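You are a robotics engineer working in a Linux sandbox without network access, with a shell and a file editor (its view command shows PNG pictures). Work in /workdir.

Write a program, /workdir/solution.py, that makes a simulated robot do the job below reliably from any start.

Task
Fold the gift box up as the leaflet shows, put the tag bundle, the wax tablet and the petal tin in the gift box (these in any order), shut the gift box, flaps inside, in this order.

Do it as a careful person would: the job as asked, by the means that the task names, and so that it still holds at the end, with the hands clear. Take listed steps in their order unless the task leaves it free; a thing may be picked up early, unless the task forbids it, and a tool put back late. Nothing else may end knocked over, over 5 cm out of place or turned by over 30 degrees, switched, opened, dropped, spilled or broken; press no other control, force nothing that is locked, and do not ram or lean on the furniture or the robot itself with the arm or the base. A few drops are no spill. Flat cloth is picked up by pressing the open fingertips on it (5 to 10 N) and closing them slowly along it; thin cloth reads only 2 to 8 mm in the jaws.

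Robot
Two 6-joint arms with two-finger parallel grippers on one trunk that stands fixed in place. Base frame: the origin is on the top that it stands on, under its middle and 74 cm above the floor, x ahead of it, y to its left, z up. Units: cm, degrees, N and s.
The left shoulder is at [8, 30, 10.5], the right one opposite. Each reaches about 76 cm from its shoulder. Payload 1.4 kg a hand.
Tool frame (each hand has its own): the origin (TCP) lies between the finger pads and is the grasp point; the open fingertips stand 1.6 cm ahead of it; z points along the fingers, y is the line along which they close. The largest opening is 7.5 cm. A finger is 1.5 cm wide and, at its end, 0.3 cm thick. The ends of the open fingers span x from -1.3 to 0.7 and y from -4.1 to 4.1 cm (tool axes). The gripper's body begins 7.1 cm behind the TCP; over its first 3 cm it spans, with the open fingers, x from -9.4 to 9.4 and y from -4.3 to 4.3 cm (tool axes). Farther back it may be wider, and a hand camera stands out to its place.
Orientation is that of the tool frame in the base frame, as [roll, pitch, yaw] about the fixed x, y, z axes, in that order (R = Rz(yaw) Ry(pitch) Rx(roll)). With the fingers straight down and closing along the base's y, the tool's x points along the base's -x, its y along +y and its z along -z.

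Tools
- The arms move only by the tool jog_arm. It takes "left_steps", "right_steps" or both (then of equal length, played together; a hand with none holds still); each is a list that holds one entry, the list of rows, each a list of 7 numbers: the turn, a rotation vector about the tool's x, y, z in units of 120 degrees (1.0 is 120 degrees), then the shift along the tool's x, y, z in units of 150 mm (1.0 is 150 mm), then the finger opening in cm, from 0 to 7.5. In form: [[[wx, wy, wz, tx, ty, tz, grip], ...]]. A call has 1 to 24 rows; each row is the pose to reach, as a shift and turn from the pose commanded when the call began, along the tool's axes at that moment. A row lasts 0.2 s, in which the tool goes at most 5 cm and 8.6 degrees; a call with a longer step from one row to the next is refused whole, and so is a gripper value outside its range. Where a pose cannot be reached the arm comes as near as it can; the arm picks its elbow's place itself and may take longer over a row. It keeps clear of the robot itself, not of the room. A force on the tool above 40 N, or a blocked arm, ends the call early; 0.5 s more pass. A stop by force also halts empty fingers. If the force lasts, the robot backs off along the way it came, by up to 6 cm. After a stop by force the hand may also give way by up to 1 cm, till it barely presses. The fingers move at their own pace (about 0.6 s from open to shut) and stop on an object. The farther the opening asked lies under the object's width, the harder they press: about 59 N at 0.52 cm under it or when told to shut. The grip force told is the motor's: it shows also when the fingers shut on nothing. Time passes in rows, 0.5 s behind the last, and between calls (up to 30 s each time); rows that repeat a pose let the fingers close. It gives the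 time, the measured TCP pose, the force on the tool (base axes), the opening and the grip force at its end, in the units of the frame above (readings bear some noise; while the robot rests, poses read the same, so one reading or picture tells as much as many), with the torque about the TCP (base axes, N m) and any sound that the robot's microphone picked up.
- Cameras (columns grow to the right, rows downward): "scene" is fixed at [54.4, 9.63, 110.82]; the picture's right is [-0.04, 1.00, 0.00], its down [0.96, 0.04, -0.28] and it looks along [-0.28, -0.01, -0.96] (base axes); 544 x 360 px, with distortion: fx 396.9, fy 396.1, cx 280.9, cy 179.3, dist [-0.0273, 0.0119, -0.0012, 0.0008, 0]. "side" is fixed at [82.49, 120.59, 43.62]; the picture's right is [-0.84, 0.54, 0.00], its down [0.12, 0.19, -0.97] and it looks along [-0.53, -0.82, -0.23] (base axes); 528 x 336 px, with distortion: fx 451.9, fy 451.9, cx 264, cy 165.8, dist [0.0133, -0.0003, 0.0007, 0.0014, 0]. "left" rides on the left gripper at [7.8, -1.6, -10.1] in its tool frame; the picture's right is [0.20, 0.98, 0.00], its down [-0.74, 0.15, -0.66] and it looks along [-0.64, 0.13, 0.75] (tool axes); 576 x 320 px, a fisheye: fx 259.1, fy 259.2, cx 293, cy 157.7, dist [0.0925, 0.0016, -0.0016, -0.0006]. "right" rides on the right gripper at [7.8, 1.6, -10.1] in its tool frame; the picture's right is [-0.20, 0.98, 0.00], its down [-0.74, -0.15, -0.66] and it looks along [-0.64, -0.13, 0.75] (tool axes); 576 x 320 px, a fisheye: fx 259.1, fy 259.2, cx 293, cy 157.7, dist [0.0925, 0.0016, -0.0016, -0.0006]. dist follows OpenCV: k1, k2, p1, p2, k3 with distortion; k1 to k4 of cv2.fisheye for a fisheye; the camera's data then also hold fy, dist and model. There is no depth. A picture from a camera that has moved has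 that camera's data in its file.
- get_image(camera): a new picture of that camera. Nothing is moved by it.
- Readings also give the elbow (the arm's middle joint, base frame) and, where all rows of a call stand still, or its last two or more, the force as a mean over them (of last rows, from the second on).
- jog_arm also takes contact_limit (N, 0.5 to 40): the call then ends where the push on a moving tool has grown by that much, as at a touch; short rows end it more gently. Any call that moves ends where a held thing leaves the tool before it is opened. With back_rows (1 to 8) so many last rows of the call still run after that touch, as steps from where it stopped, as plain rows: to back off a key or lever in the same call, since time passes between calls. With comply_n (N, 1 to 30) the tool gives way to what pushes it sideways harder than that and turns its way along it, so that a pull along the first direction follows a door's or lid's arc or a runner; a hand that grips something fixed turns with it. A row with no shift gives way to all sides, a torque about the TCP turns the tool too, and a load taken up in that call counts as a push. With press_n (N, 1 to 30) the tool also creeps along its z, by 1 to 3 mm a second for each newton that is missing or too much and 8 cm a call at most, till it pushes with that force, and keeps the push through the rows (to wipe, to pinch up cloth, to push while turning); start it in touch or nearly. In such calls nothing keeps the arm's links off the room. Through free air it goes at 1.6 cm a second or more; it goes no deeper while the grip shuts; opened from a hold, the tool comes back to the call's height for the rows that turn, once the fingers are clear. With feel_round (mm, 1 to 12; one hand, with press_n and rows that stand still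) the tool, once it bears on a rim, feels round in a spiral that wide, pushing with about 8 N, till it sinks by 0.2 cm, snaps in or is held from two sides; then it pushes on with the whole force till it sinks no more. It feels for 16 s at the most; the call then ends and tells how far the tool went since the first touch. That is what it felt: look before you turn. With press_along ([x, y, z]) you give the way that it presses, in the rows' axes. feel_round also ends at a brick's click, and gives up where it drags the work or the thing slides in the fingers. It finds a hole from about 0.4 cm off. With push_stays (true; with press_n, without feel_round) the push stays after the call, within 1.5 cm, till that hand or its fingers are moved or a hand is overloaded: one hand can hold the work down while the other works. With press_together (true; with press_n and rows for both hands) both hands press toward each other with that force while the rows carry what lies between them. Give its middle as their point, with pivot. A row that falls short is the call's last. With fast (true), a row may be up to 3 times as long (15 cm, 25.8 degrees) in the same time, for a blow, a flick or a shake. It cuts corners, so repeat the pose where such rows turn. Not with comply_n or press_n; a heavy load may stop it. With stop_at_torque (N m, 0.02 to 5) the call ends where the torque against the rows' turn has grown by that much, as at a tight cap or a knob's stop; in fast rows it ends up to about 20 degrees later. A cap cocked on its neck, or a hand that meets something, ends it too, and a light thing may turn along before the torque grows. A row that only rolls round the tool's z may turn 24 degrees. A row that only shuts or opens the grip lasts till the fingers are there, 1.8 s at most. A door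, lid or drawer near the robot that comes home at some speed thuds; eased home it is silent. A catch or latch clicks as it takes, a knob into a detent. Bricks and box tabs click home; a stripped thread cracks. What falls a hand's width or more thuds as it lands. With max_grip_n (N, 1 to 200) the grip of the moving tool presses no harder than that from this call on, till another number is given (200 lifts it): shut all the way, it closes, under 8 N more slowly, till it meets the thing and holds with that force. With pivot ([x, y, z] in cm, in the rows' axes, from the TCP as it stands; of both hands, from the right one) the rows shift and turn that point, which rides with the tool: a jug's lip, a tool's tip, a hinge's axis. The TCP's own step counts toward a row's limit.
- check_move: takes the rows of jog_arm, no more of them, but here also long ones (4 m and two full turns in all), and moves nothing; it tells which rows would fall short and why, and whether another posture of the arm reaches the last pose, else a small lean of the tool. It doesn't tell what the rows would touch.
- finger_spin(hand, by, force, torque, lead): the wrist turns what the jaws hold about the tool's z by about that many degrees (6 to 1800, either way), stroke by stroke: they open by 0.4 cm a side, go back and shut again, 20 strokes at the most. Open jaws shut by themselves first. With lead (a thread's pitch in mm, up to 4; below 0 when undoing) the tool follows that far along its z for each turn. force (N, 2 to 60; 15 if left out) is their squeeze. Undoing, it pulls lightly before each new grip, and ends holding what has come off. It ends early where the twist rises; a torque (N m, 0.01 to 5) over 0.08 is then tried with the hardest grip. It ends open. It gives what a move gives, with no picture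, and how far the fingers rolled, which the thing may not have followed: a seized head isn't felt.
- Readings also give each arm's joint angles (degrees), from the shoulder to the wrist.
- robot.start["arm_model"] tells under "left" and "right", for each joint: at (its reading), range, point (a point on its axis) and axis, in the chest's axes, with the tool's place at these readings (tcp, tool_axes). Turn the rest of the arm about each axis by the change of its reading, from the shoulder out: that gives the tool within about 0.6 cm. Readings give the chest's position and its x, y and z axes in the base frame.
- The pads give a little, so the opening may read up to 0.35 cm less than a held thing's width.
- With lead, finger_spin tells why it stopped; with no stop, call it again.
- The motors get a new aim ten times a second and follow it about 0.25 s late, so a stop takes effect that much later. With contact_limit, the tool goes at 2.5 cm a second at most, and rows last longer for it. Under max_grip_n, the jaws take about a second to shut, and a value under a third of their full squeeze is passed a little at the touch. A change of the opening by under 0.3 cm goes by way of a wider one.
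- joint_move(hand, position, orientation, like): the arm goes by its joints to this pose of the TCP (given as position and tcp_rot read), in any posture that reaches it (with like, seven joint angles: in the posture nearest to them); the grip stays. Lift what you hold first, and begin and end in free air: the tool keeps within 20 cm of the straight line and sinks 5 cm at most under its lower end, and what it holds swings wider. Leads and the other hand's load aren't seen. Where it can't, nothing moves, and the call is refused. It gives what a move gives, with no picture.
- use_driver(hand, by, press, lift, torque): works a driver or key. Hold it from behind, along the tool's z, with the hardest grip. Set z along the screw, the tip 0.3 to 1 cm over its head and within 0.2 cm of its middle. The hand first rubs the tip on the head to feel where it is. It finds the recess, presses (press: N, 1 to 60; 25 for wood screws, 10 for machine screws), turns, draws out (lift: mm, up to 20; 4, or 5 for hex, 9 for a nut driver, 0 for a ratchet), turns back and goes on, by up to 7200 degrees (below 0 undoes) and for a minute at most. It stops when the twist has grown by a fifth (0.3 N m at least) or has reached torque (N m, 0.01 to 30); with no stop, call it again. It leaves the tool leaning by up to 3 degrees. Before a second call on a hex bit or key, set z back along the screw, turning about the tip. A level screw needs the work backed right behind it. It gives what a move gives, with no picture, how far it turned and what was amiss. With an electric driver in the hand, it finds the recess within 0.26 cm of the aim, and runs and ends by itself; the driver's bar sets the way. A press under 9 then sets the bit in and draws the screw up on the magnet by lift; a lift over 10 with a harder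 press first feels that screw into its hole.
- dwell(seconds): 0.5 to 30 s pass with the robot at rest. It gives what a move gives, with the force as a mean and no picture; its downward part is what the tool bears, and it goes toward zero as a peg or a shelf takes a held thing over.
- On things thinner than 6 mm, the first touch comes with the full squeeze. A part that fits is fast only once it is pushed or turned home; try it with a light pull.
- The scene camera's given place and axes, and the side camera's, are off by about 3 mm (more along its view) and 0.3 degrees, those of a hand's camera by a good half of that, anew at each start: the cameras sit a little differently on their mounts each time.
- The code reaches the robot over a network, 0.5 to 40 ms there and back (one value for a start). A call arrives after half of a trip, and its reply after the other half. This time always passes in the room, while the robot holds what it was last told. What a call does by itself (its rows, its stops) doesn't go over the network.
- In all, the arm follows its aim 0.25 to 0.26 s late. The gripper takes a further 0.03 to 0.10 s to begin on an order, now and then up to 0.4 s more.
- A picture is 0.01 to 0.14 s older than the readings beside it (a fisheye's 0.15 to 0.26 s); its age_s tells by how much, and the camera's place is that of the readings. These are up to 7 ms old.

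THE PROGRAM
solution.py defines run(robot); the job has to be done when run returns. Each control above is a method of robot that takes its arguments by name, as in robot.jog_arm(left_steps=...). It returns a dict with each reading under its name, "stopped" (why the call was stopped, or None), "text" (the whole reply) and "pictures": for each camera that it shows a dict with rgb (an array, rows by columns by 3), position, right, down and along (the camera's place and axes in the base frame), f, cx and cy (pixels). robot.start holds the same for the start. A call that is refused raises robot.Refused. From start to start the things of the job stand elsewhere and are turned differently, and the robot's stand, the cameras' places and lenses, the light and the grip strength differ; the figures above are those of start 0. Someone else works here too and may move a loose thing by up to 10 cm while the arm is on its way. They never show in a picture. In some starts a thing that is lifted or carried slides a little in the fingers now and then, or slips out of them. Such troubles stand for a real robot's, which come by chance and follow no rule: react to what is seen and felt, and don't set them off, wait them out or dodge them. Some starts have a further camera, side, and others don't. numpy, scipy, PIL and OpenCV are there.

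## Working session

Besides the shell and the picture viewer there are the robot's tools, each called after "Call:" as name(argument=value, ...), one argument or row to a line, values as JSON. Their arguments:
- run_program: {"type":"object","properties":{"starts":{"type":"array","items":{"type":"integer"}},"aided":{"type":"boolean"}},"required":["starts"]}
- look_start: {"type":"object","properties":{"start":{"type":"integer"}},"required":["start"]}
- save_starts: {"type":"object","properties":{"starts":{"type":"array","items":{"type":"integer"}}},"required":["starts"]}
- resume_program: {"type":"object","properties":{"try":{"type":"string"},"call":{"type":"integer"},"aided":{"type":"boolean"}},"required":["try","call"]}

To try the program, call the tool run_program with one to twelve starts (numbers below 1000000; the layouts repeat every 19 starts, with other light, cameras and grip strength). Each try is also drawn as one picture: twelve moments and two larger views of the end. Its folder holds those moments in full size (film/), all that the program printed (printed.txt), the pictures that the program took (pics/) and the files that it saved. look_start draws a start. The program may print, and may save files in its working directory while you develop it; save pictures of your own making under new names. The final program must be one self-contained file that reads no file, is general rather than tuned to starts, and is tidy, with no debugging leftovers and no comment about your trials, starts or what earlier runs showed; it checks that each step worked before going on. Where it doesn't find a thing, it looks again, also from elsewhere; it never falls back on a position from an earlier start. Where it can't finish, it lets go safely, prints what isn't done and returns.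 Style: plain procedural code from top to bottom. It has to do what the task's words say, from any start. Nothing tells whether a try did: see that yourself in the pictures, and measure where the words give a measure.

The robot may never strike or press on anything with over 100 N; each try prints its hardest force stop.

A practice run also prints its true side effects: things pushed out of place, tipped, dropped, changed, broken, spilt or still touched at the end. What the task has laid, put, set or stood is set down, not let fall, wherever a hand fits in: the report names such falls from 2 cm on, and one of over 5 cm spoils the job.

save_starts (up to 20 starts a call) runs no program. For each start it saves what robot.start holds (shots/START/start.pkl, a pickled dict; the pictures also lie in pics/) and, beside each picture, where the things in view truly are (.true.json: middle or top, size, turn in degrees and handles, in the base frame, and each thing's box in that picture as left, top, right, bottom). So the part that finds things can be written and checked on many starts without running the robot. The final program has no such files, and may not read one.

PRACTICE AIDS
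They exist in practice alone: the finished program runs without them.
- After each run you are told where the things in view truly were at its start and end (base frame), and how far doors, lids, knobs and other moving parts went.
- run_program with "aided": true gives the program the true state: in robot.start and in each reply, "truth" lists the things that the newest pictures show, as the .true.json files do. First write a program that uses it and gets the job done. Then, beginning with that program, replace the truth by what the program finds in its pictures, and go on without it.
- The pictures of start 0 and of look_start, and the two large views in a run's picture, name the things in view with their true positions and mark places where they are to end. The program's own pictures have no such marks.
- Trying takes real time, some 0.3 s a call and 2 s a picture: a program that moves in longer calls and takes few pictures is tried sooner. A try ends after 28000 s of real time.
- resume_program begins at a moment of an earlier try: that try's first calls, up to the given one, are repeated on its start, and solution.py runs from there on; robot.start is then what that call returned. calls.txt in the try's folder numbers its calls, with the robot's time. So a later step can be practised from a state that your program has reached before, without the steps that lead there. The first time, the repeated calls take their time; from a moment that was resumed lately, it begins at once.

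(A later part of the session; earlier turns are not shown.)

Call:
run_program(
  starts=[0,20,21,22,25,26,27,28,31,37],
  aided=true,
)

```text
start 0: the program ran to its end; ended at 1517 s after 532 calls; force stops 0; side effects: none; picture: runs/052_start0/film.png
truly, at the start (base frame, cm): gift box middle [18.3, 0.5, 0.2], turned 89.0 degrees; tag bundle middle [12.6, -19.4, 0.8], turned -97.0 degrees; gift box inside top [18.2, 0.5, 0.3], turned 89.0 degrees; wax tablet middle [27.2, -32.1, 0.8], turned 33.0 degrees; petal tin middle [31.2, 24.4, 0.9], turned -63.0 degrees; gift box right front ear middle [27.2, 11.7, 0.2], turned to -0.0 degrees (shut 90.0, open 0.0); gift box left front ear middle [26.8, -10.9, 0.2], turned to -0.0 degrees (shut 90.0, open 0.0); gift box right side middle [18.5, 11.8, 0.2], turned to 0.0 degrees (shut 90.0, open 0.0); gift box left side middle [18.1, -10.8, 0.2], turned to 0.0 degrees (shut 90.0, open 0.0); gift box inner wall middle [31.7, 0.3, 0.2], turned to 0.0 degrees (shut 90.0, open 0.0); gift box wall top middle [29.2, 0.3, 0.2], turned to -0.0 degrees (shut 90.0, open 0.0); gift box front wall middle [26.8, 0.4, 0.2], turned to -0.0 degrees (shut 90.0, open 0.0); gift box right back ear middle [10.2, 12.0, 0.2], turned to 0.0 degrees (shut 90.0, open 0.0); gift box left back ear middle [9.8, -10.6, 0.2], turned to 0.0 degrees (shut 90.0, open 0.0); gift box back wall middle [9.9, 0.7, 0.2], turned to -0.0 degrees (shut 90.0, open 0.0); gift box right lid wing middle [1.9, 11.1, 0.2], turned to 0.0 degrees (shut 90.0, open 0.0)
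truly, at the end (base frame, cm): gift box middle [23.6, -12.1, 0.2], turned 1.0 degrees; tag bundle middle [28.1, -12.0, 1.1], turned 180.0 degrees; gift box inside top [23.6, -11.9, 0.3], turned 1.0 degrees; wax tablet middle [18.1, -11.8, 1.1], turned -178.0 degrees; petal tin middle [22.4, -11.4, 1.2], turned -141.0 degrees; gift box right front ear middle [30.2, -17.8, 2.3], turned to 89.6 degrees (shut 90.0, open 0.0); gift box wall top middle [23.7, -18.0, 4.5], turned to 76.0 degrees (shut 90.0, open 0.0); gift box right lid wing middle [32.3, -11.4, 3.0], turned to 87.4 degrees (shut 90.0, open 0.0); gift box right side middle [32.8, -11.8, 2.3], turned to 89.5 degrees (shut 90.0, open 0.0); gift box front wall middle [23.7, -18.3, 2.3], turned to 89.5 degrees (shut 90.0, open 0.0); gift box lid flap middle [23.7, -17.2, 2.9], turned to 87.3 degrees (shut 90.0, open 0.0); gift box inner wall middle [23.7, -17.6, 2.5], turned to 102.8 degrees (shut 90.0, open 0.0); gift box lid middle [23.6, -11.3, 4.6], turned to 92.0 degrees (shut 90.0, open 0.0); gift box left front ear middle [17.3, -18.1, 2.3], turned to 89.6 degrees (shut 90.0, open 0.0); gift box right back ear middle [30.2, -6.0, 2.3], turned to 89.3 degrees (shut 90.0, open 0.0); gift box back wall middle [23.4, -5.7, 2.3], turned to 86.9 degrees (shut 90.0, open 0.0)
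truly, parts that move: gift box right front ear turns from 90 (shut) to 0 (open) degrees: -0 at the start, -14.3 to 140.3 on the way, 89.6 at the end; gift box left front ear turns from 90 (shut) to 0 (open) degrees: -0 at the start, -10.5 to 140.2 on the way, 89.6 at the end; gift box right side turns from 90 (shut) to 0 (open) degrees: 0 at the start, 0 to 141.2 on the way, 89.5 at the end; gift box left side turns from 90 (shut) to 0 (open) degrees: 0 at the start, 0 to 139.4 on the way, 89.5 at the end; gift box inner wall turns from 90 (shut) to 0 (open) degrees: 0 at the start, -0.9 to 110.8 on the way, 102.8 at the end; gift box wall top turns from 90 (shut) to 0 (open) degrees: -0 at the start, -0 to 98.4 on the way, 76 at the end; gift box front wall turns from 90 (shut) to 0 (open) degrees: -0 at the start, -0.2 to 92.8 on the way, 89.5 at the end; gift box right back ear turns from 90 (shut) to 0 (open) degrees: 0 at the start, -14.3 to 138.7 on the way, 89.3 at the end
Done: the gift box is folded, packed and shut.
cpu 325 calls 532 time 1517

start 20: the program ran to its end; ended at 1519 s after 512 calls; force stops 0; side effects: none; picture: runs/052_start20/film.png
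truly, at the start (base frame, cm): gift box middle [17.5, -9.6, 0.2], turned 118.0 degrees; tag bundle middle [23.5, -33.3, 0.8], turned -48.0 degrees; gift box inside top [17.4, -9.7, 0.3], turned 118.0 degrees; wax tablet middle [20.0, -48.8, 0.8], turned -2.0 degrees; petal tin middle [11.4, 11.3, 0.9], turned -176.0 degrees; gift box left front ear middle [30.5, -15.4, 0.2], turned to -0.0 degrees (shut 90.0, open 0.0); gift box left side middle [22.9, -19.5, 0.2], turned to 0.0 degrees (shut 90.0, open 0.0); gift box left back ear middle [15.5, -23.5, 0.2], turned to 0.0 degrees (shut 90.0, open 0.0); gift box wall top middle [27.1, -4.4, 0.2], turned to -0.0 degrees (shut 90.0, open 0.0); gift box front wall middle [24.9, -5.6, 0.2], turned to -0.0 degrees (shut 90.0, open 0.0); gift box inner wall middle [29.3, -3.2, 0.2], turned to -0.0 degrees (shut 90.0, open 0.0); gift box right front ear middle [19.7, 4.5, 0.2], turned to -0.0 degrees (shut 90.0, open 0.0); gift box left lid wing middle [7.8, -26.5, 0.2], turned to 0.0 degrees (shut 90.0, open 0.0); gift box back wall middle [10.1, -13.6, 0.2], turned to -0.0 degrees (shut 90.0, open 0.0); gift box lid middle [3.2, -17.3, 0.2], turned to -0.0 degrees (shut 90.0, open 0.0); gift box right side middle [12.1, 0.4, 0.2], turned to 0.0 degrees (shut 90.0, open 0.0)
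truly, at the end (base frame, cm): gift box middle [21.5, -4.5, 0.2], turned -30.0 degrees; tag bundle middle [25.6, -7.3, 1.1], turned -32.0 degrees; gift box inside top [21.6, -4.3, 0.3], turned -30.0 degrees; wax tablet middle [17.0, -1.7, 1.1], turned 152.0 degrees; petal tin middle [21.0, -4.5, 1.2], turned -121.0 degrees; gift box right side middle [29.4, -9.1, 2.3], turned to 89.5 degrees (shut 90.0, open 0.0); gift box right front ear middle [24.1, -12.9, 2.3], turned to 89.6 degrees (shut 90.0, open 0.0); gift box right lid wing middle [29.3, -8.5, 2.9], turned to 87.4 degrees (shut 90.0, open 0.0); gift box wall top middle [18.5, -9.6, 4.5], turned to 75.5 degrees (shut 90.0, open 0.0); gift box right back ear middle [30.3, -2.7, 2.3], turned to 89.3 degrees (shut 90.0, open 0.0); gift box lid flap middle [18.9, -8.9, 2.8], turned to 86.7 degrees (shut 90.0, open 0.0); gift box front wall middle [18.3, -9.9, 2.3], turned to 89.5 degrees (shut 90.0, open 0.0); gift box inner wall middle [18.7, -9.3, 2.5], turned to 103.3 degrees (shut 90.0, open 0.0); gift box lid middle [21.8, -3.9, 4.5], turned to 92.7 degrees (shut 90.0, open 0.0); gift box back wall middle [24.7, 1.0, 2.3], turned to 87.0 degrees (shut 90.0, open 0.0); gift box left back ear middle [18.6, 4.0, 2.3], turned to 89.3 degrees (shut 90.0, open 0.0)
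truly, parts that move: gift box left front ear turns from 90 (shut) to 0 (open) degrees: -0 at the start, -11.7 to 140.4 on the way, 89.6 at the end; gift box left side turns from 90 (shut) to 0 (open) degrees: 0 at the start, 0 to 140 on the way, 89.5 at the end; gift box left back ear turns from 90 (shut) to 0 (open) degrees: 0 at the start, -11.7 to 139.9 on the way, 89.3 at the end; gift box wall top turns from 90 (shut) to 0 (open) degrees: -0 at the start, -0 to 97.4 on the way, 75.5 at the end; gift box front wall turns from 90 (shut) to 0 (open) degrees: -0 at the start, -0.2 to 93.2 on the way, 89.5 at the end; gift box inner wall turns from 90 (shut) to 0 (open) degrees: -0 at the start, -1.9 to 111 on the way, 103.3 at the end; gift box right front ear turns from 90 (shut) to 0 (open) degrees: -0 at the start, -18.6 to 139.5 on the way, 89.6 at the end; gift box left lid wing turns from 90 (shut) to 0 (open) degrees: 0 at the start, 0 to 142.2 on the way, 87.4 at the end
Done: the gift box is folded, packed and shut.
cpu 414 calls 512 time 1520

start 21: the program ran to its end; ended at 1201 s after 458 calls; force stops 0; side effects: none; picture: runs/052_start21/film.png
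truly, at the start (base frame, cm): gift box middle [16.7, 13.4, 0.2], turned 93.0 degrees; tag bundle middle [22.4, -10.7, 0.8], turned -106.0 degrees; gift box inside top [16.6, 13.4, 0.3], turned 93.0 degrees; wax tablet middle [0.9, -9.8, 0.8], turned -106.0 degrees; petal tin middle [17.5, 41.4, 0.9], turned -114.0 degrees; gift box right front ear middle [24.8, 25.1, 0.2], turned to -0.0 degrees (shut 90.0, open 0.0); gift box inner wall middle [30.1, 14.0, 0.2], turned to -0.0 degrees (shut 90.0, open 0.0); gift box wall top middle [27.6, 13.9, 0.2], turned to -0.0 degrees (shut 90.0, open 0.0); gift box front wall middle [25.2, 13.8, 0.2], turned to -0.0 degrees (shut 90.0, open 0.0); gift box right side middle [16.2, 24.7, 0.2], turned to 0.0 degrees (shut 90.0, open 0.0); gift box left front ear middle [25.9, 2.5, 0.2], turned to -0.0 degrees (shut 90.0, open 0.0); gift box right back ear middle [7.9, 24.3, 0.2], turned to 0.0 degrees (shut 90.0, open 0.0); gift box left side middle [17.3, 2.1, 0.2], turned to 0.0 degrees (shut 90.0, open 0.0); gift box back wall middle [8.3, 13.0, 0.2], turned to -0.0 degrees (shut 90.0, open 0.0); gift box right lid wing middle [-0.3, 22.9, 0.2], turned to 0.0 degrees (shut 90.0, open 0.0); gift box left back ear middle [8.9, 1.7, 0.2], turned to 0.0 degrees (shut 90.0, open 0.0)
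truly, at the end (base frame, cm): gift box middle [29.1, 0.1, 0.2], turned 88.0 degrees; tag bundle middle [25.6, -22.6, 0.8], turned -105.0 degrees; gift box inside top [28.9, 0.1, 0.3], turned 88.0 degrees; wax tablet middle [0.9, -9.8, 0.8], turned -106.0 degrees; petal tin middle [17.5, 41.4, 0.9], turned -114.0 degrees; gift box right side middle [29.3, 9.4, 2.3], turned to 85.1 degrees (shut 90.0, open 0.0); gift box right front ear middle [35.5, 6.5, 2.5], turned to 83.7 degrees (shut 90.0, open 0.0); gift box left front ear middle [35.1, -6.8, 2.5], turned to 83.2 degrees (shut 90.0, open 0.0); gift box left side middle [28.8, -9.3, 2.3], turned to 84.6 degrees (shut 90.0, open 0.0); gift box right back ear middle [23.0, 7.2, 2.5], turned to 81.9 degrees (shut 90.0, open 0.0); gift box inner wall middle [36.2, -0.1, 5.3], turned to 69.3 degrees (shut 90.0, open 0.0); gift box wall top middle [38.0, -0.2, 3.9], turned to 28.8 degrees (shut 90.0, open 0.0); gift box left back ear middle [22.6, -6.7, 2.5], turned to 82.6 degrees (shut 90.0, open 0.0); gift box front wall middle [36.6, -0.2, 1.9], turned to 52.6 degrees (shut 90.0, open 0.0); gift box right lid wing middle [12.8, 10.9, 0.2], turned to 0.4 degrees (shut 90.0, open 0.0); gift box left lid wing middle [12.2, -9.7, 0.2], turned to 0.2 degrees (shut 90.0, open 0.0)
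truly, parts that move: gift box right front ear turns from 90 (shut) to 0 (open) degrees: -0 at the start, -21.3 to 140.3 on the way, 83.7 at the end; gift box inner wall turns from 90 (shut) to 0 (open) degrees: -0 at the start, -1.4 to 130.1 on the way, 69.3 at the end; gift box wall top turns from 90 (shut) to 0 (open) degrees: -0 at the start, -0.9 to 97.3 on the way, 28.8 at the end; gift box front wall turns from 90 (shut) to 0 (open) degrees: -0 at the start, -0 to 91.5 on the way, 52.6 at the end; gift box right side turns from 90 (shut) to 0 (open) degrees: 0 at the start, 0 to 143.6 on the way, 85.1 at the end; gift box left front ear turns from 90 (shut) to 0 (open) degrees: -0 at the start, -19.2 to 139.6 on the way, 83.2 at the end; gift box right back ear turns from 90 (shut) to 0 (open) degrees: 0 at the start, -21.2 to 139.5 on the way, 81.9 at the end; gift box left side turns from 90 (shut) to 0 (open) degrees: 0 at the start, 0 to 142.8 on the way, 84.6 at the end
Not done: could not lock the inner wall.
cpu 375 calls 458 time 1201

start 22: the program ran to its end; ended at 1626 s after 537 calls; force stops 0; side effects: none; picture: runs/052_start22/film.png
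truly, at the start (base frame, cm): gift box middle [22.0, 4.6, 0.2], turned 158.0 degrees; tag bundle middle [36.6, -23.2, 0.8], turned -82.0 degrees; gift box inside top [21.9, 4.4, 0.3], turned 158.0 degrees; wax tablet middle [38.6, -10.6, 0.8], turned 169.0 degrees; petal tin middle [2.1, 13.9, 0.9], turned 138.0 degrees; gift box inner wall middle [26.9, 17.0, 0.2], turned to -0.0 degrees (shut 90.0, open 0.0); gift box left lid wing middle [25.4, -14.6, 0.2], turned to 0.0 degrees (shut 90.0, open 0.0); gift box wall top middle [26.0, 14.7, 0.2], turned to -0.0 degrees (shut 90.0, open 0.0); gift box left front ear middle [35.6, 8.4, 0.2], turned to -0.0 degrees (shut 90.0, open 0.0); gift box front wall middle [25.1, 12.4, 0.2], turned to -0.0 degrees (shut 90.0, open 0.0); gift box left back ear middle [29.3, -7.3, 0.2], turned to 0.0 degrees (shut 90.0, open 0.0); gift box right front ear middle [14.7, 16.8, 0.2], turned to -0.0 degrees (shut 90.0, open 0.0); gift box lid flap middle [13.1, -17.5, 0.2], turned to 0.0 degrees (shut 90.0, open 0.0); gift box lid middle [15.9, -10.6, 0.2], turned to -0.0 degrees (shut 90.0, open 0.0); gift box left side middle [32.5, 0.4, 0.2], turned to 0.0 degrees (shut 90.0, open 0.0); gift box back wall middle [18.8, -3.2, 0.2], turned to -0.0 degrees (shut 90.0, open 0.0)
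truly, at the end (base frame, cm): gift box middle [21.0, -4.4, 0.2], turned -28.0 degrees; tag bundle middle [25.1, -6.7, 1.1], turned -31.0 degrees; gift box inside top [21.0, -4.3, 0.3], turned -28.0 degrees; wax tablet middle [16.5, -2.6, 1.1], turned 153.0 degrees; petal tin middle [20.6, -3.9, 1.2], turned 102.0 degrees; gift box right front ear middle [23.9, -12.7, 2.3], turned to 89.5 degrees (shut 90.0, open 0.0); gift box right side middle [29.1, -8.7, 2.3], turned to 89.5 degrees (shut 90.0, open 0.0); gift box right lid wing middle [28.9, -8.1, 2.9], turned to 87.4 degrees (shut 90.0, open 0.0); gift box wall top middle [18.2, -9.7, 4.5], turned to 80.3 degrees (shut 90.0, open 0.0); gift box right back ear middle [29.7, -2.3, 2.3], turned to 89.3 degrees (shut 90.0, open 0.0); gift box front wall middle [18.0, -10.0, 2.3], turned to 89.4 degrees (shut 90.0, open 0.0); gift box lid flap middle [18.6, -9.0, 2.7], turned to 86.5 degrees (shut 90.0, open 0.0); gift box inner wall middle [18.4, -9.4, 2.5], turned to 98.6 degrees (shut 90.0, open 0.0); gift box lid middle [21.3, -3.8, 4.5], turned to 93.0 degrees (shut 90.0, open 0.0); gift box back wall middle [23.9, 1.2, 2.3], turned to 87.0 degrees (shut 90.0, open 0.0); gift box left back ear middle [17.8, 4.0, 2.3], turned to 89.3 degrees (shut 90.0, open 0.0)
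truly, parts that move: gift box inner wall turns from 90 (shut) to 0 (open) degrees: -0 at the start, -1.2 to 109.1 on the way, 98.6 at the end; gift box left lid wing turns from 90 (shut) to 0 (open) degrees: 0 at the start, 0 to 144.5 on the way, 87.4 at the end; gift box wall top turns from 90 (shut) to 0 (open) degrees: -0 at the start, -0 to 98.6 on the way, 80.3 at the end; gift box left front ear turns from 90 (shut) to 0 (open) degrees: -0 at the start, -19.3 to 141 on the way, 89.5 at the end; gift box front wall turns from 90 (shut) to 0 (open) degrees: -0 at the start, -0.3 to 91.6 on the way, 89.4 at the end; gift box left back ear turns from 90 (shut) to 0 (open) degrees: 0 at the start, -19.3 to 139.5 on the way, 89.3 at the end; gift box right front ear turns from 90 (shut) to 0 (open) degrees: -0 at the start, -20 to 139.3 on the way, 89.5 at the end; gift box lid flap turns from 90 (shut) to 0 (open) degrees: 0 at the start, 0 to 125.9 on the way, 86.5 at the end
Done: the gift box is folded, packed and shut.
cpu 411 calls 537 time 1626

start 25: the program ran to its end; ended at 1391 s after 470 calls; force stops 0; side effects: none; picture: runs/052_start25/film.png
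truly, at the start (base frame, cm): gift box middle [18.5, -9.0, 0.2], turned 89.0 degrees; tag bundle middle [24.5, -36.4, 0.8], turned -45.0 degrees; gift box inside top [18.3, -9.0, 0.3], turned 89.0 degrees; wax tablet middle [17.9, -48.0, 0.8], turned -111.0 degrees; petal tin middle [17.5, 13.9, 0.9], turned -156.0 degrees; gift box left front ear middle [26.8, -20.5, 0.2], turned to -0.0 degrees (shut 90.0, open 0.0); gift box inner wall middle [31.8, -9.3, 0.2], turned to -0.0 degrees (shut 90.0, open 0.0); gift box wall top middle [29.4, -9.3, 0.2], turned to -0.0 degrees (shut 90.0, open 0.0); gift box left side middle [18.2, -20.3, 0.2], turned to 0.0 degrees (shut 90.0, open 0.0); gift box front wall middle [26.9, -9.2, 0.2], turned to -0.0 degrees (shut 90.0, open 0.0); gift box right front ear middle [27.3, 2.1, 0.2], turned to -0.0 degrees (shut 90.0, open 0.0); gift box left back ear middle [9.8, -20.1, 0.2], turned to 0.0 degrees (shut 90.0, open 0.0); gift box right side middle [18.7, 2.3, 0.2], turned to 0.0 degrees (shut 90.0, open 0.0); gift box back wall middle [10.0, -8.8, 0.2], turned to -0.0 degrees (shut 90.0, open 0.0); gift box left lid wing middle [1.6, -18.9, 0.2], turned to 0.0 degrees (shut 90.0, open 0.0); gift box right back ear middle [10.4, 2.5, 0.2], turned to 0.0 degrees (shut 90.0, open 0.0)
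truly, at the end (base frame, cm): gift box middle [23.7, -10.2, 0.2], turned 0.0 degrees; tag bundle middle [28.6, -10.3, 1.1], turned 0.0 degrees; gift box inside top [23.7, -10.0, 0.3], turned 0.0 degrees; wax tablet middle [18.1, -9.7, 1.1], turned 0.0 degrees; petal tin middle [22.8, -9.8, 1.2], turned 129.0 degrees; gift box right front ear middle [30.2, -16.2, 2.3], turned to 89.6 degrees (shut 90.0, open 0.0); gift box wall top middle [23.7, -16.2, 4.5], turned to 75.6 degrees (shut 90.0, open 0.0); gift box right lid wing middle [32.5, -9.8, 3.0], turned to 87.5 degrees (shut 90.0, open 0.0); gift box right side middle [32.9, -10.2, 2.3], turned to 89.7 degrees (shut 90.0, open 0.0); gift box front wall middle [23.7, -16.5, 2.3], turned to 89.5 degrees (shut 90.0, open 0.0); gift box lid flap middle [23.7, -15.3, 3.1], turned to 87.7 degrees (shut 90.0, open 0.0); gift box inner wall middle [23.7, -15.8, 2.5], turned to 103.1 degrees (shut 90.0, open 0.0); gift box lid middle [23.7, -9.5, 4.6], turned to 91.5 degrees (shut 90.0, open 0.0); gift box left front ear middle [17.3, -16.1, 2.3], turned to 89.6 degrees (shut 90.0, open 0.0); gift box right back ear middle [30.5, -4.3, 2.3], turned to 89.3 degrees (shut 90.0, open 0.0); gift box back wall middle [23.7, -3.8, 2.3], turned to 86.9 degrees (shut 90.0, open 0.0)
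truly, parts that move: gift box left front ear turns from 90 (shut) to 0 (open) degrees: -0 at the start, -14.2 to 139.7 on the way, 89.6 at the end; gift box inner wall turns from 90 (shut) to 0 (open) degrees: -0 at the start, -1.5 to 110.5 on the way, 103.1 at the end; gift box wall top turns from 90 (shut) to 0 (open) degrees: -0 at the start, -0 to 98.1 on the way, 75.6 at the end; gift box left side turns from 90 (shut) to 0 (open) degrees: 0 at the start, 0 to 141.1 on the way, 89.7 at the end; gift box front wall turns from 90 (shut) to 0 (open) degrees: -0 at the start, -0.1 to 93 on the way, 89.5 at the end; gift box right front ear turns from 90 (shut) to 0 (open) degrees: -0 at the start, -18.8 to 139.5 on the way, 89.6 at the end; gift box left back ear turns from 90 (shut) to 0 (open) degrees: 0 at the start, -14.1 to 139.4 on the way, 89.3 at the end; gift box right side turns from 90 (shut) to 0 (open) degrees: 0 at the start, 0 to 142.7 on the way, 89.7 at the end
Done: the gift box is folded, packed and shut.
cpu 355 calls 470 time 1391

start 26: the program ran to its end; ended at 1493 s after 492 calls; force stops 1, the hardest at 40 N; side effects: none; picture: runs/052_start26/film.png
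truly, at the start (base frame, cm): gift box middle [20.1, -8.2, 0.2], turned 94.0 degrees; tag bundle middle [2.4, -47.6, 0.8], turned 89.0 degrees; gift box inside top [19.9, -8.2, 0.3], turned 94.0 degrees; wax tablet middle [18.2, -39.2, 0.8], turned -31.0 degrees; petal tin middle [16.9, 18.8, 0.9], turned 73.0 degrees; gift box left front ear middle [29.5, -18.8, 0.2], turned to -0.0 degrees (shut 90.0, open 0.0); gift box left side middle [20.8, -19.4, 0.2], turned to 0.0 degrees (shut 90.0, open 0.0); gift box inner wall middle [33.4, -7.2, 0.2], turned to -0.0 degrees (shut 90.0, open 0.0); gift box wall top middle [30.9, -7.4, 0.2], turned to -0.0 degrees (shut 90.0, open 0.0); gift box front wall middle [28.5, -7.6, 0.2], turned to -0.0 degrees (shut 90.0, open 0.0); gift box right front ear middle [27.9, 3.7, 0.2], turned to -0.0 degrees (shut 90.0, open 0.0); gift box left back ear middle [12.5, -20.0, 0.2], turned to 0.0 degrees (shut 90.0, open 0.0); gift box right side middle [19.3, 3.1, 0.2], turned to 0.0 degrees (shut 90.0, open 0.0); gift box back wall middle [11.7, -8.7, 0.2], turned to -0.0 degrees (shut 90.0, open 0.0); gift box left lid wing middle [4.2, -19.6, 0.2], turned to 0.0 degrees (shut 90.0, open 0.0); gift box right back ear middle [10.9, 2.5, 0.2], turned to 0.0 degrees (shut 90.0, open 0.0)
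truly, at the end (base frame, cm): gift box middle [21.8, 4.5, 0.2], turned -148.0 degrees; tag bundle middle [17.4, 1.9, 1.1], turned 32.0 degrees; gift box inside top [21.9, 4.4, 0.3], turned -148.0 degrees; wax tablet middle [26.2, 7.6, 1.1], turned -148.0 degrees; petal tin middle [22.4, 4.8, 1.2], turned 167.0 degrees; gift box left side middle [29.6, 9.4, 2.3], turned to 89.5 degrees (shut 90.0, open 0.0); gift box left lid wing middle [29.5, 8.8, 2.9], turned to 87.4 degrees (shut 90.0, open 0.0); gift box left front ear middle [24.2, 13.0, 2.3], turned to 89.6 degrees (shut 90.0, open 0.0); gift box wall top middle [18.7, 9.6, 4.5], turned to 76.8 degrees (shut 90.0, open 0.0); gift box left back ear middle [30.7, 3.0, 2.3], turned to 89.3 degrees (shut 90.0, open 0.0); gift box lid flap middle [19.1, 8.9, 2.8], turned to 86.6 degrees (shut 90.0, open 0.0); gift box front wall middle [18.5, 9.9, 2.3], turned to 89.5 degrees (shut 90.0, open 0.0); gift box inner wall middle [18.9, 9.3, 2.5], turned to 102.0 degrees (shut 90.0, open 0.0); gift box lid middle [22.2, 3.9, 4.5], turned to 92.8 degrees (shut 90.0, open 0.0); gift box back wall middle [25.2, -0.9, 2.3], turned to 87.0 degrees (shut 90.0, open 0.0); gift box right back ear middle [19.3, -4.1, 2.3], turned to 89.3 degrees (shut 90.0, open 0.0)
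truly, parts that move: gift box left front ear turns from 90 (shut) to 0 (open) degrees: -0 at the start, -8.5 to 140.9 on the way, 89.6 at the end; gift box left side turns from 90 (shut) to 0 (open) degrees: 0 at the start, 0 to 138.4 on the way, 89.5 at the end; gift box inner wall turns from 90 (shut) to 0 (open) degrees: -0 at the start, -1.5 to 111 on the way, 102 at the end; gift box wall top turns from 90 (shut) to 0 (open) degrees: -0 at the start, -0.1 to 97.7 on the way, 76.8 at the end; gift box front wall turns from 90 (shut) to 0 (open) degrees: -0 at the start, -0.5 to 93.4 on the way, 89.5 at the end; gift box right front ear turns from 90 (shut) to 0 (open) degrees: -0 at the start, -21.3 to 139.9 on the way, 89.6 at the end; gift box left back ear turns from 90 (shut) to 0 (open) degrees: 0 at the start, -8.5 to 139.7 on the way, 89.3 at the end; gift box right side turns from 90 (shut) to 0 (open) degrees: 0 at the start, 0 to 143.6 on the way, 89.5 at the end
Done: the gift box is folded, packed and shut.
cpu 483 calls 492 time 1492

start 27: the program ran to its end; ended at 1518 s after 516 calls; force stops 0; side effects: none; picture: runs/052_start27/film.png
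truly, at the start (base frame, cm): gift box middle [13.7, -2.4, 0.2], turned 91.0 degrees; tag bundle middle [21.2, -39.0, 0.8], turned -84.0 degrees; gift box inside top [13.5, -2.4, 0.3], turned 91.0 degrees; wax tablet middle [13.3, -50.4, 0.8], turned 143.0 degrees; petal tin middle [22.0, 17.7, 0.9], turned 31.0 degrees; gift box left front ear middle [22.4, -13.6, 0.2], turned to -0.0 degrees (shut 90.0, open 0.0); gift box right front ear middle [22.2, 9.0, 0.2], turned to -0.0 degrees (shut 90.0, open 0.0); gift box inner wall middle [27.0, -2.2, 0.2], turned to 0.0 degrees (shut 90.0, open 0.0); gift box left side middle [13.8, -13.7, 0.2], turned to 0.0 degrees (shut 90.0, open 0.0); gift box wall top middle [24.6, -2.2, 0.2], turned to -0.0 degrees (shut 90.0, open 0.0); gift box front wall middle [22.1, -2.3, 0.2], turned to -0.0 degrees (shut 90.0, open 0.0); gift box right side middle [13.6, 9.0, 0.2], turned to 0.0 degrees (shut 90.0, open 0.0); gift box left back ear middle [5.5, -13.7, 0.2], turned to 0.0 degrees (shut 90.0, open 0.0); gift box right back ear middle [5.2, 8.8, 0.2], turned to 0.0 degrees (shut 90.0, open 0.0)
truly, at the end (base frame, cm): gift box middle [23.4, -9.9, 0.2], turned 0.0 degrees; tag bundle middle [28.2, -10.2, 1.1], turned 4.0 degrees; gift box inside top [23.4, -9.7, 0.3], turned 0.0 degrees; wax tablet middle [17.9, -9.3, 1.1], turned 1.0 degrees; petal tin middle [23.2, -9.4, 1.2], turned 116.0 degrees; gift box right front ear middle [29.8, -15.8, 2.3], turned to 89.6 degrees (shut 90.0, open 0.0); gift box wall top middle [23.4, -15.8, 4.5], turned to 76.5 degrees (shut 90.0, open 0.0); gift box right side middle [32.5, -9.9, 2.3], turned to 89.7 degrees (shut 90.0, open 0.0); gift box right lid wing middle [32.2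, -9.4, 2.9], turned to 87.5 degrees (shut 90.0, open 0.0); gift box front wall middle [23.4, -16.1, 2.3], turned to 89.5 degrees (shut 90.0, open 0.0); gift box inner wall middle [23.4, -15.4, 2.5], turned to 102.2 degrees (shut 90.0, open 0.0); gift box lid flap middle [23.4, -15.0, 2.7], turned to 86.3 degrees (shut 90.0, open 0.0); gift box lid middle [23.4, -9.2, 4.4], turned to 93.1 degrees (shut 90.0, open 0.0); gift box left front ear middle [16.9, -15.8, 2.3], turned to 89.6 degrees (shut 90.0, open 0.0); gift box right back ear middle [30.1, -3.9, 2.3], turned to 89.3 degrees (shut 90.0, open 0.0); gift box back wall middle [23.4, -3.5, 2.3], turned to 87.0 degrees (shut 90.0, open 0.0)
truly, parts that move: gift box left front ear turns from 90 (shut) to 0 (open) degrees: -0 at the start, -11.6 to 140.2 on the way, 89.6 at the end; gift box right front ear turns from 90 (shut) to 0 (open) degrees: -0 at the start, -15 to 139.5 on the way, 89.6 at the end; gift box inner wall turns from 90 (shut) to 0 (open) degrees: 0 at the start, -1.5 to 111.3 on the way, 102.2 at the end; gift box left side turns from 90 (shut) to 0 (open) degrees: 0 at the start, 0 to 139.9 on the way, 89.7 at the end; gift box wall top turns from 90 (shut) to 0 (open) degrees: -0 at the start, -0 to 97.4 on the way, 76.5 at the end; gift box front wall turns from 90 (shut) to 0 (open) degrees: -0 at the start, -0.2 to 92.6 on the way, 89.5 at the end; gift box right side turns from 90 (shut) to 0 (open) degrees: 0 at the start, 0 to 141.5 on the way, 89.7 at the end; gift box left back ear turns from 90 (shut) to 0 (open) degrees: 0 at the start, -11.6 to 139.9 on the way, 89.3 at the end
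Done: the gift box is folded, packed and shut.
cpu 353 calls 516 time 1518

start 28: the program ran to its end; ended at 1431 s after 486 calls; force stops 0; side effects: none; picture: runs/052_start28/film.png
truly, at the start (base frame, cm): gift box middle [21.7, 11.9, 0.2], turned 88.0 degrees; tag bundle middle [7.4, -9.7, 0.8], turned 78.0 degrees; gift box inside top [21.5, 11.9, 0.3], turned 88.0 degrees; wax tablet middle [24.8, -31.4, 0.8], turned -44.0 degrees; petal tin middle [23.5, 33.1, 0.9], turned -59.0 degrees; gift box right front ear middle [30.7, 22.9, 0.2], turned to -0.0 degrees (shut 90.0, open 0.0); gift box inner wall middle [35.0, 11.4, 0.2], turned to -0.0 degrees (shut 90.0, open 0.0); gift box right side middle [22.1, 23.2, 0.2], turned to 0.0 degrees (shut 90.0, open 0.0); gift box wall top middle [32.6, 11.5, 0.2], turned to -0.0 degrees (shut 90.0, open 0.0); gift box front wall middle [30.1, 11.6, 0.2], turned to -0.0 degrees (shut 90.0, open 0.0); gift box right back ear middle [13.7, 23.5, 0.2], turned to 0.0 degrees (shut 90.0, open 0.0); gift box left front ear middle [29.8, 0.3, 0.2], turned to -0.0 degrees (shut 90.0, open 0.0); gift box back wall middle [13.2, 12.2, 0.2], turned to -0.0 degrees (shut 90.0, open 0.0); gift box left side middle [21.2, 0.6, 0.2], turned to 0.0 degrees (shut 90.0, open 0.0); gift box right lid wing middle [5.5, 22.8, 0.2], turned to 0.0 degrees (shut 90.0, open 0.0); gift box lid middle [5.3, 12.5, 0.2], turned to -0.0 degrees (shut 90.0, open 0.0)
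truly, at the end (base frame, cm): gift box middle [23.4, -9.9, 0.2], turned 0.0 degrees; tag bundle middle [28.5, -9.4, 1.1], turned 1.0 degrees; gift box inside top [23.4, -9.7, 0.3], turned 0.0 degrees; wax tablet middle [17.9, -10.0, 1.1], turned 0.0 degrees; petal tin middle [23.8, -9.3, 1.2], turned -167.0 degrees; gift box right front ear middle [29.9, -15.8, 2.3], turned to 89.6 degrees (shut 90.0, open 0.0); gift box wall top middle [23.4, -15.9, 4.6], turned to 74.6 degrees (shut 90.0, open 0.0); gift box right side middle [32.6, -9.9, 2.3], turned to 89.7 degrees (shut 90.0, open 0.0); gift box right lid wing middle [32.2, -9.5, 2.9], turned to 87.4 degrees (shut 90.0, open 0.0); gift box front wall middle [23.4, -16.2, 2.3], turned to 89.6 degrees (shut 90.0, open 0.0); gift box inner wall middle [23.4, -15.5, 2.5], turned to 104.1 degrees (shut 90.0, open 0.0); gift box lid flap middle [23.4, -15.0, 2.9], turned to 87.0 degrees (shut 90.0, open 0.0); gift box lid middle [23.4, -9.2, 4.5], turned to 92.4 degrees (shut 90.0, open 0.0); gift box left front ear middle [17.0, -15.9, 2.3], turned to 89.6 degrees (shut 90.0, open 0.0); gift box right back ear middle [30.1, -4.0, 2.3], turned to 89.3 degrees (shut 90.0, open 0.0); gift box back wall middle [23.4, -3.5, 2.3], turned to 87.0 degrees (shut 90.0, open 0.0)
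truly, parts that move: gift box right front ear turns from 90 (shut) to 0 (open) degrees: -0 at the start, -17.2 to 140.3 on the way, 89.6 at the end; gift box inner wall turns from 90 (shut) to 0 (open) degrees: -0 at the start, -2.2 to 111.2 on the way, 104.1 at the end; gift box right side turns from 90 (shut) to 0 (open) degrees: 0 at the start, 0 to 142.1 on the way, 89.7 at the end; gift box wall top turns from 90 (shut) to 0 (open) degrees: -0 at the start, -0 to 98.2 on the way, 74.6 at the end; gift box front wall turns from 90 (shut) to 0 (open) degrees: -0 at the start, -0.3 to 93.1 on the way, 89.6 at the end; gift box right back ear turns from 90 (shut) to 0 (open) degrees: 0 at the start, -17.1 to 139.6 on the way, 89.3 at the end; gift box left front ear turns from 90 (shut) to 0 (open) degrees: -0 at the start, -10.8 to 139.6 on the way, 89.6 at the end; gift box back wall turns from 90 (shut) to 0 (open) degrees: -0 at the start, -2.6 to 90.6 on the way, 87 at the end
Done: the gift box is folded, packed and shut.
cpu 388 calls 486 time 1431

start 31: the program ran to its end; ended at 966 s after 319 calls; force stops 2, the hardest at 40 N; side effects: none; picture: runs/052_start31/film.png
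truly, at the start (base frame, cm): gift box middle [24.0, 2.7, 0.2], turned 124.0 degrees; tag bundle middle [46.6, -12.0, 0.8], turned -105.0 degrees; gift box inside top [23.8, 2.6, 0.3], turned 124.0 degrees; wax tablet middle [34.7, -14.6, 0.8], turned -45.0 degrees; petal tin middle [-0.7, 21.2, 0.9], turned 75.0 degrees; gift box right front ear middle [24.9, 16.9, 0.2], turned to -0.0 degrees (shut 90.0, open 0.0); gift box inner wall middle [35.1, 10.1, 0.2], turned to -0.0 degrees (shut 90.0, open 0.0); gift box wall top middle [33.1, 8.7, 0.2], turned to -0.0 degrees (shut 90.0, open 0.0); gift box front wall middle [31.0, 7.4, 0.2], turned to -0.0 degrees (shut 90.0, open 0.0); gift box left back ear middle [23.3, -11.3, 0.2], turned to 0.0 degrees (shut 90.0, open 0.0); gift box left side middle [30.2, -6.7, 0.2], turned to 0.0 degrees (shut 90.0, open 0.0); gift box left front ear middle [37.4, -1.9, 0.2], turned to -0.0 degrees (shut 90.0, open 0.0); gift box left lid wing middle [15.8, -15.0, 0.2], turned to 0.0 degrees (shut 90.0, open 0.0); gift box right side middle [17.7, 12.1, 0.2], turned to 0.0 degrees (shut 90.0, open 0.0); gift box back wall middle [17.0, -1.9, 0.2], turned to -0.0 degrees (shut 90.0, open 0.0); gift box right back ear middle [10.8, 7.5, 0.2], turned to 0.0 degrees (shut 90.0, open 0.0)
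truly, at the end (base frame, cm): gift box middle [26.1, 0.3, 0.2], turned 135.0 degrees; tag bundle middle [46.6, -12.0, 0.8], turned -105.0 degrees; gift box inside top [26.0, 0.1, 0.3], turned 135.0 degrees; wax tablet middle [34.7, -14.6, 0.8], turned -45.0 degrees; petal tin middle [-0.7, 21.2, 0.9], turned 75.0 degrees; gift box left lid wing middle [22.1, -18.3, 3.0], turned to 1.2 degrees (shut 90.0, open 0.0); gift box left side middle [32.7, -6.3, 2.3], turned to 87.1 degrees (shut 90.0, open 0.0); gift box left back ear middle [26.3, -9.3, 2.4], turned to 73.6 degrees (shut 90.0, open 0.0); gift box inner wall middle [32.2, 6.4, 4.9], turned to 50.9 degrees (shut 90.0, open 0.0); gift box wall top middle [33.1, 7.3, 2.9], turned to 43.6 degrees (shut 90.0, open 0.0); gift box right front ear middle [25.8, 9.6, 2.6], turned to 80.5 degrees (shut 90.0, open 0.0); gift box front wall middle [31.8, 6.0, 1.4], turned to 34.1 degrees (shut 90.0, open 0.0); gift box left front ear middle [35.1, 0.0, 2.4], turned to 83.6 degrees (shut 90.0, open 0.0); gift box lid middle [15.0, -10.9, 2.9], turned to 22.3 degrees (shut 90.0, open 0.0); gift box lid flap middle [10.2, -15.7, 6.1], turned to 0.5 degrees (shut 90.0, open 0.0); gift box right side middle [19.4, 6.9, 2.3], turned to 82.9 degrees (shut 90.0, open 0.0)
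truly, parts that move: gift box right front ear turns from 90 (shut) to 0 (open) degrees: -0 at the start, -9.1 to 139.7 on the way, 80.5 at the end; gift box inner wall turns from 90 (shut) to 0 (open) degrees: -0 at the start, -1 to 119.2 on the way, 50.9 at the end; gift box wall top turns from 90 (shut) to 0 (open) degrees: -0 at the start, -0 to 98.9 on the way, 43.6 at the end; gift box front wall turns from 90 (shut) to 0 (open) degrees: -0 at the start, -0.3 to 91.4 on the way, 34.1 at the end; gift box left back ear turns from 90 (shut) to 0 (open) degrees: 0 at the start, -26.6 to 129.2 on the way, 73.6 at the end; gift box left side turns from 90 (shut) to 0 (open) degrees: 0 at the start, 0 to 145.5 on the way, 87.1 at the end; gift box left front ear turns from 90 (shut) to 0 (open) degrees: -0 at the start, -26.7 to 141.4 on the way, 83.6 at the end; gift box left lid wing turns from 90 (shut) to 0 (open) degrees: 0 at the start, 0 to 1.3 on the way, 1.2 at the end
Not done: could not raise the back wall.
cpu 371 calls 319 time 966

start 37: the program ran to its end; ended at 1338 s after 434 calls; force stops 1, the hardest at 40 N; side effects: none; picture: runs/052_start37/film.png
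truly, at the start (base frame, cm): gift box middle [19.2, -14.6, 0.2], turned 83.0 degrees; tag bundle middle [13.8, -47.8, 0.8], turned 23.0 degrees; gift box inside top [19.1, -14.5, 0.3], turned 83.0 degrees; wax tablet middle [26.4, -34.3, 0.8], turned -168.0 degrees; petal tin middle [23.9, 14.9, 0.9], turned 148.0 degrees; gift box left front ear middle [26.4, -26.8, 0.2], turned to -0.0 degrees (shut 90.0, open 0.0); gift box inner wall middle [32.5, -16.2, 0.2], turned to -0.0 degrees (shut 90.0, open 0.0); gift box wall top middle [30.1, -15.9, 0.2], turned to -0.0 degrees (shut 90.0, open 0.0); gift box front wall middle [27.6, -15.6, 0.2], turned to -0.0 degrees (shut 90.0, open 0.0); gift box left side middle [17.9, -25.8, 0.2], turned to 0.0 degrees (shut 90.0, open 0.0); gift box right front ear middle [29.2, -4.4, 0.2], turned to -0.0 degrees (shut 90.0, open 0.0); gift box left back ear middle [9.6, -24.7, 0.2], turned to 0.0 degrees (shut 90.0, open 0.0); gift box right side middle [20.6, -3.3, 0.2], turned to 0.0 degrees (shut 90.0, open 0.0); gift box back wall middle [10.9, -13.5, 0.2], turned to -0.0 degrees (shut 90.0, open 0.0); gift box right back ear middle [12.3, -2.3, 0.2], turned to 0.0 degrees (shut 90.0, open 0.0); gift box left lid wing middle [1.5, -22.8, 0.2], turned to 0.0 degrees (shut 90.0, open 0.0)
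truly, at the end (base frame, cm): gift box middle [18.4, -8.6, 0.2], turned -15.0 degrees; tag bundle middle [13.8, -47.8, 0.8], turned 23.0 degrees; gift box inside top [18.5, -8.4, 0.3], turned -15.0 degrees; wax tablet middle [13.4, -6.6, 1.1], turned -13.0 degrees; petal tin middle [23.7, 23.9, 0.9], turned 147.0 degrees; gift box lid flap middle [23.1, 9.3, 11.1], turned to 73.4 degrees (shut 90.0, open 0.0); gift box right front ear middle [23.2, -15.9, 2.3], turned to 89.6 degrees (shut 90.0, open 0.0); gift box right side middle [27.3, -10.9, 2.3], turned to 89.3 degrees (shut 90.0, open 0.0); gift box right lid wing middle [30.4, 2.5, 7.5], turned to 84.6 degrees (shut 90.0, open 0.0); gift box wall top middle [16.9, -14.3, 4.5], turned to 77.2 degrees (shut 90.0, open 0.0); gift box front wall middle [16.8, -14.6, 2.3], turned to 89.5 degrees (shut 90.0, open 0.0); gift box inner wall middle [17.0, -13.9, 2.5], turned to 101.6 degrees (shut 90.0, open 0.0); gift box lid middle [22.1, 5.4, 6.1], turned to -0.0 degrees (shut 90.0, open 0.0); gift box right back ear middle [26.5, -4.3, 2.3], turned to 84.2 degrees (shut 90.0, open 0.0); gift box left lid wing middle [13.3, 6.9, 7.5], turned to 85.7 degrees (shut 90.0, open 0.0); gift box left front ear middle [10.6, -12.7, 2.4], turned to 89.5 degrees (shut 90.0, open 0.0)
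truly, parts that move: gift box left front ear turns from 90 (shut) to 0 (open) degrees: -0 at the start, -10.2 to 140.9 on the way, 89.5 at the end; gift box inner wall turns from 90 (shut) to 0 (open) degrees: -0 at the start, -1.7 to 111.4 on the way, 101.6 at the end; gift box wall top turns from 90 (shut) to 0 (open) degrees: -0 at the start, -0 to 99.1 on the way, 77.2 at the end; gift box front wall turns from 90 (shut) to 0 (open) degrees: -0 at the start, -0.3 to 91.4 on the way, 89.5 at the end; gift box left side turns from 90 (shut) to 0 (open) degrees: 0 at the start, 0 to 139.3 on the way, 88.6 at the end; gift box right front ear turns from 90 (shut) to 0 (open) degrees: -0 at the start, -28.1 to 139.9 on the way, 89.6 at the end; gift box left back ear turns from 90 (shut) to 0 (open) degrees: 0 at the start, -10.2 to 140.3 on the way, 83.6 at the end; gift box right side turns from 90 (shut) to 0 (open) degrees: 0 at the start, 0 to 146.6 on the way, 89.3 at the end
Not done: could not put the tag bundle in.
cpu 489 calls 434 time 1338
```

```bash
cd /workdir; ls; cp -r src src_ctx10; wc -l src/*.py; ls runs | tail -15
```

```text
__pycache__
dev
pics
runs
shots
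solution.py
src
src_ctx6
src_ctx7
src_ctx8
src_ctx9
start0
v
    98 src/a_geom.py
   266 src/b_arm.py
   361 src/c_see.py
   252 src/d_plan.py
    91 src/dbg.py
   180 src/e_track.py
   381 src/f_fold.py
   380 src/g_job.py
  2009 total
050_start32
050_start34
050_start37
051_start2
051_start5
052_start0
052_start20
052_start21
052_start22
052_start25
052_start26
052_start27
052_start28
052_start31
052_start37
```

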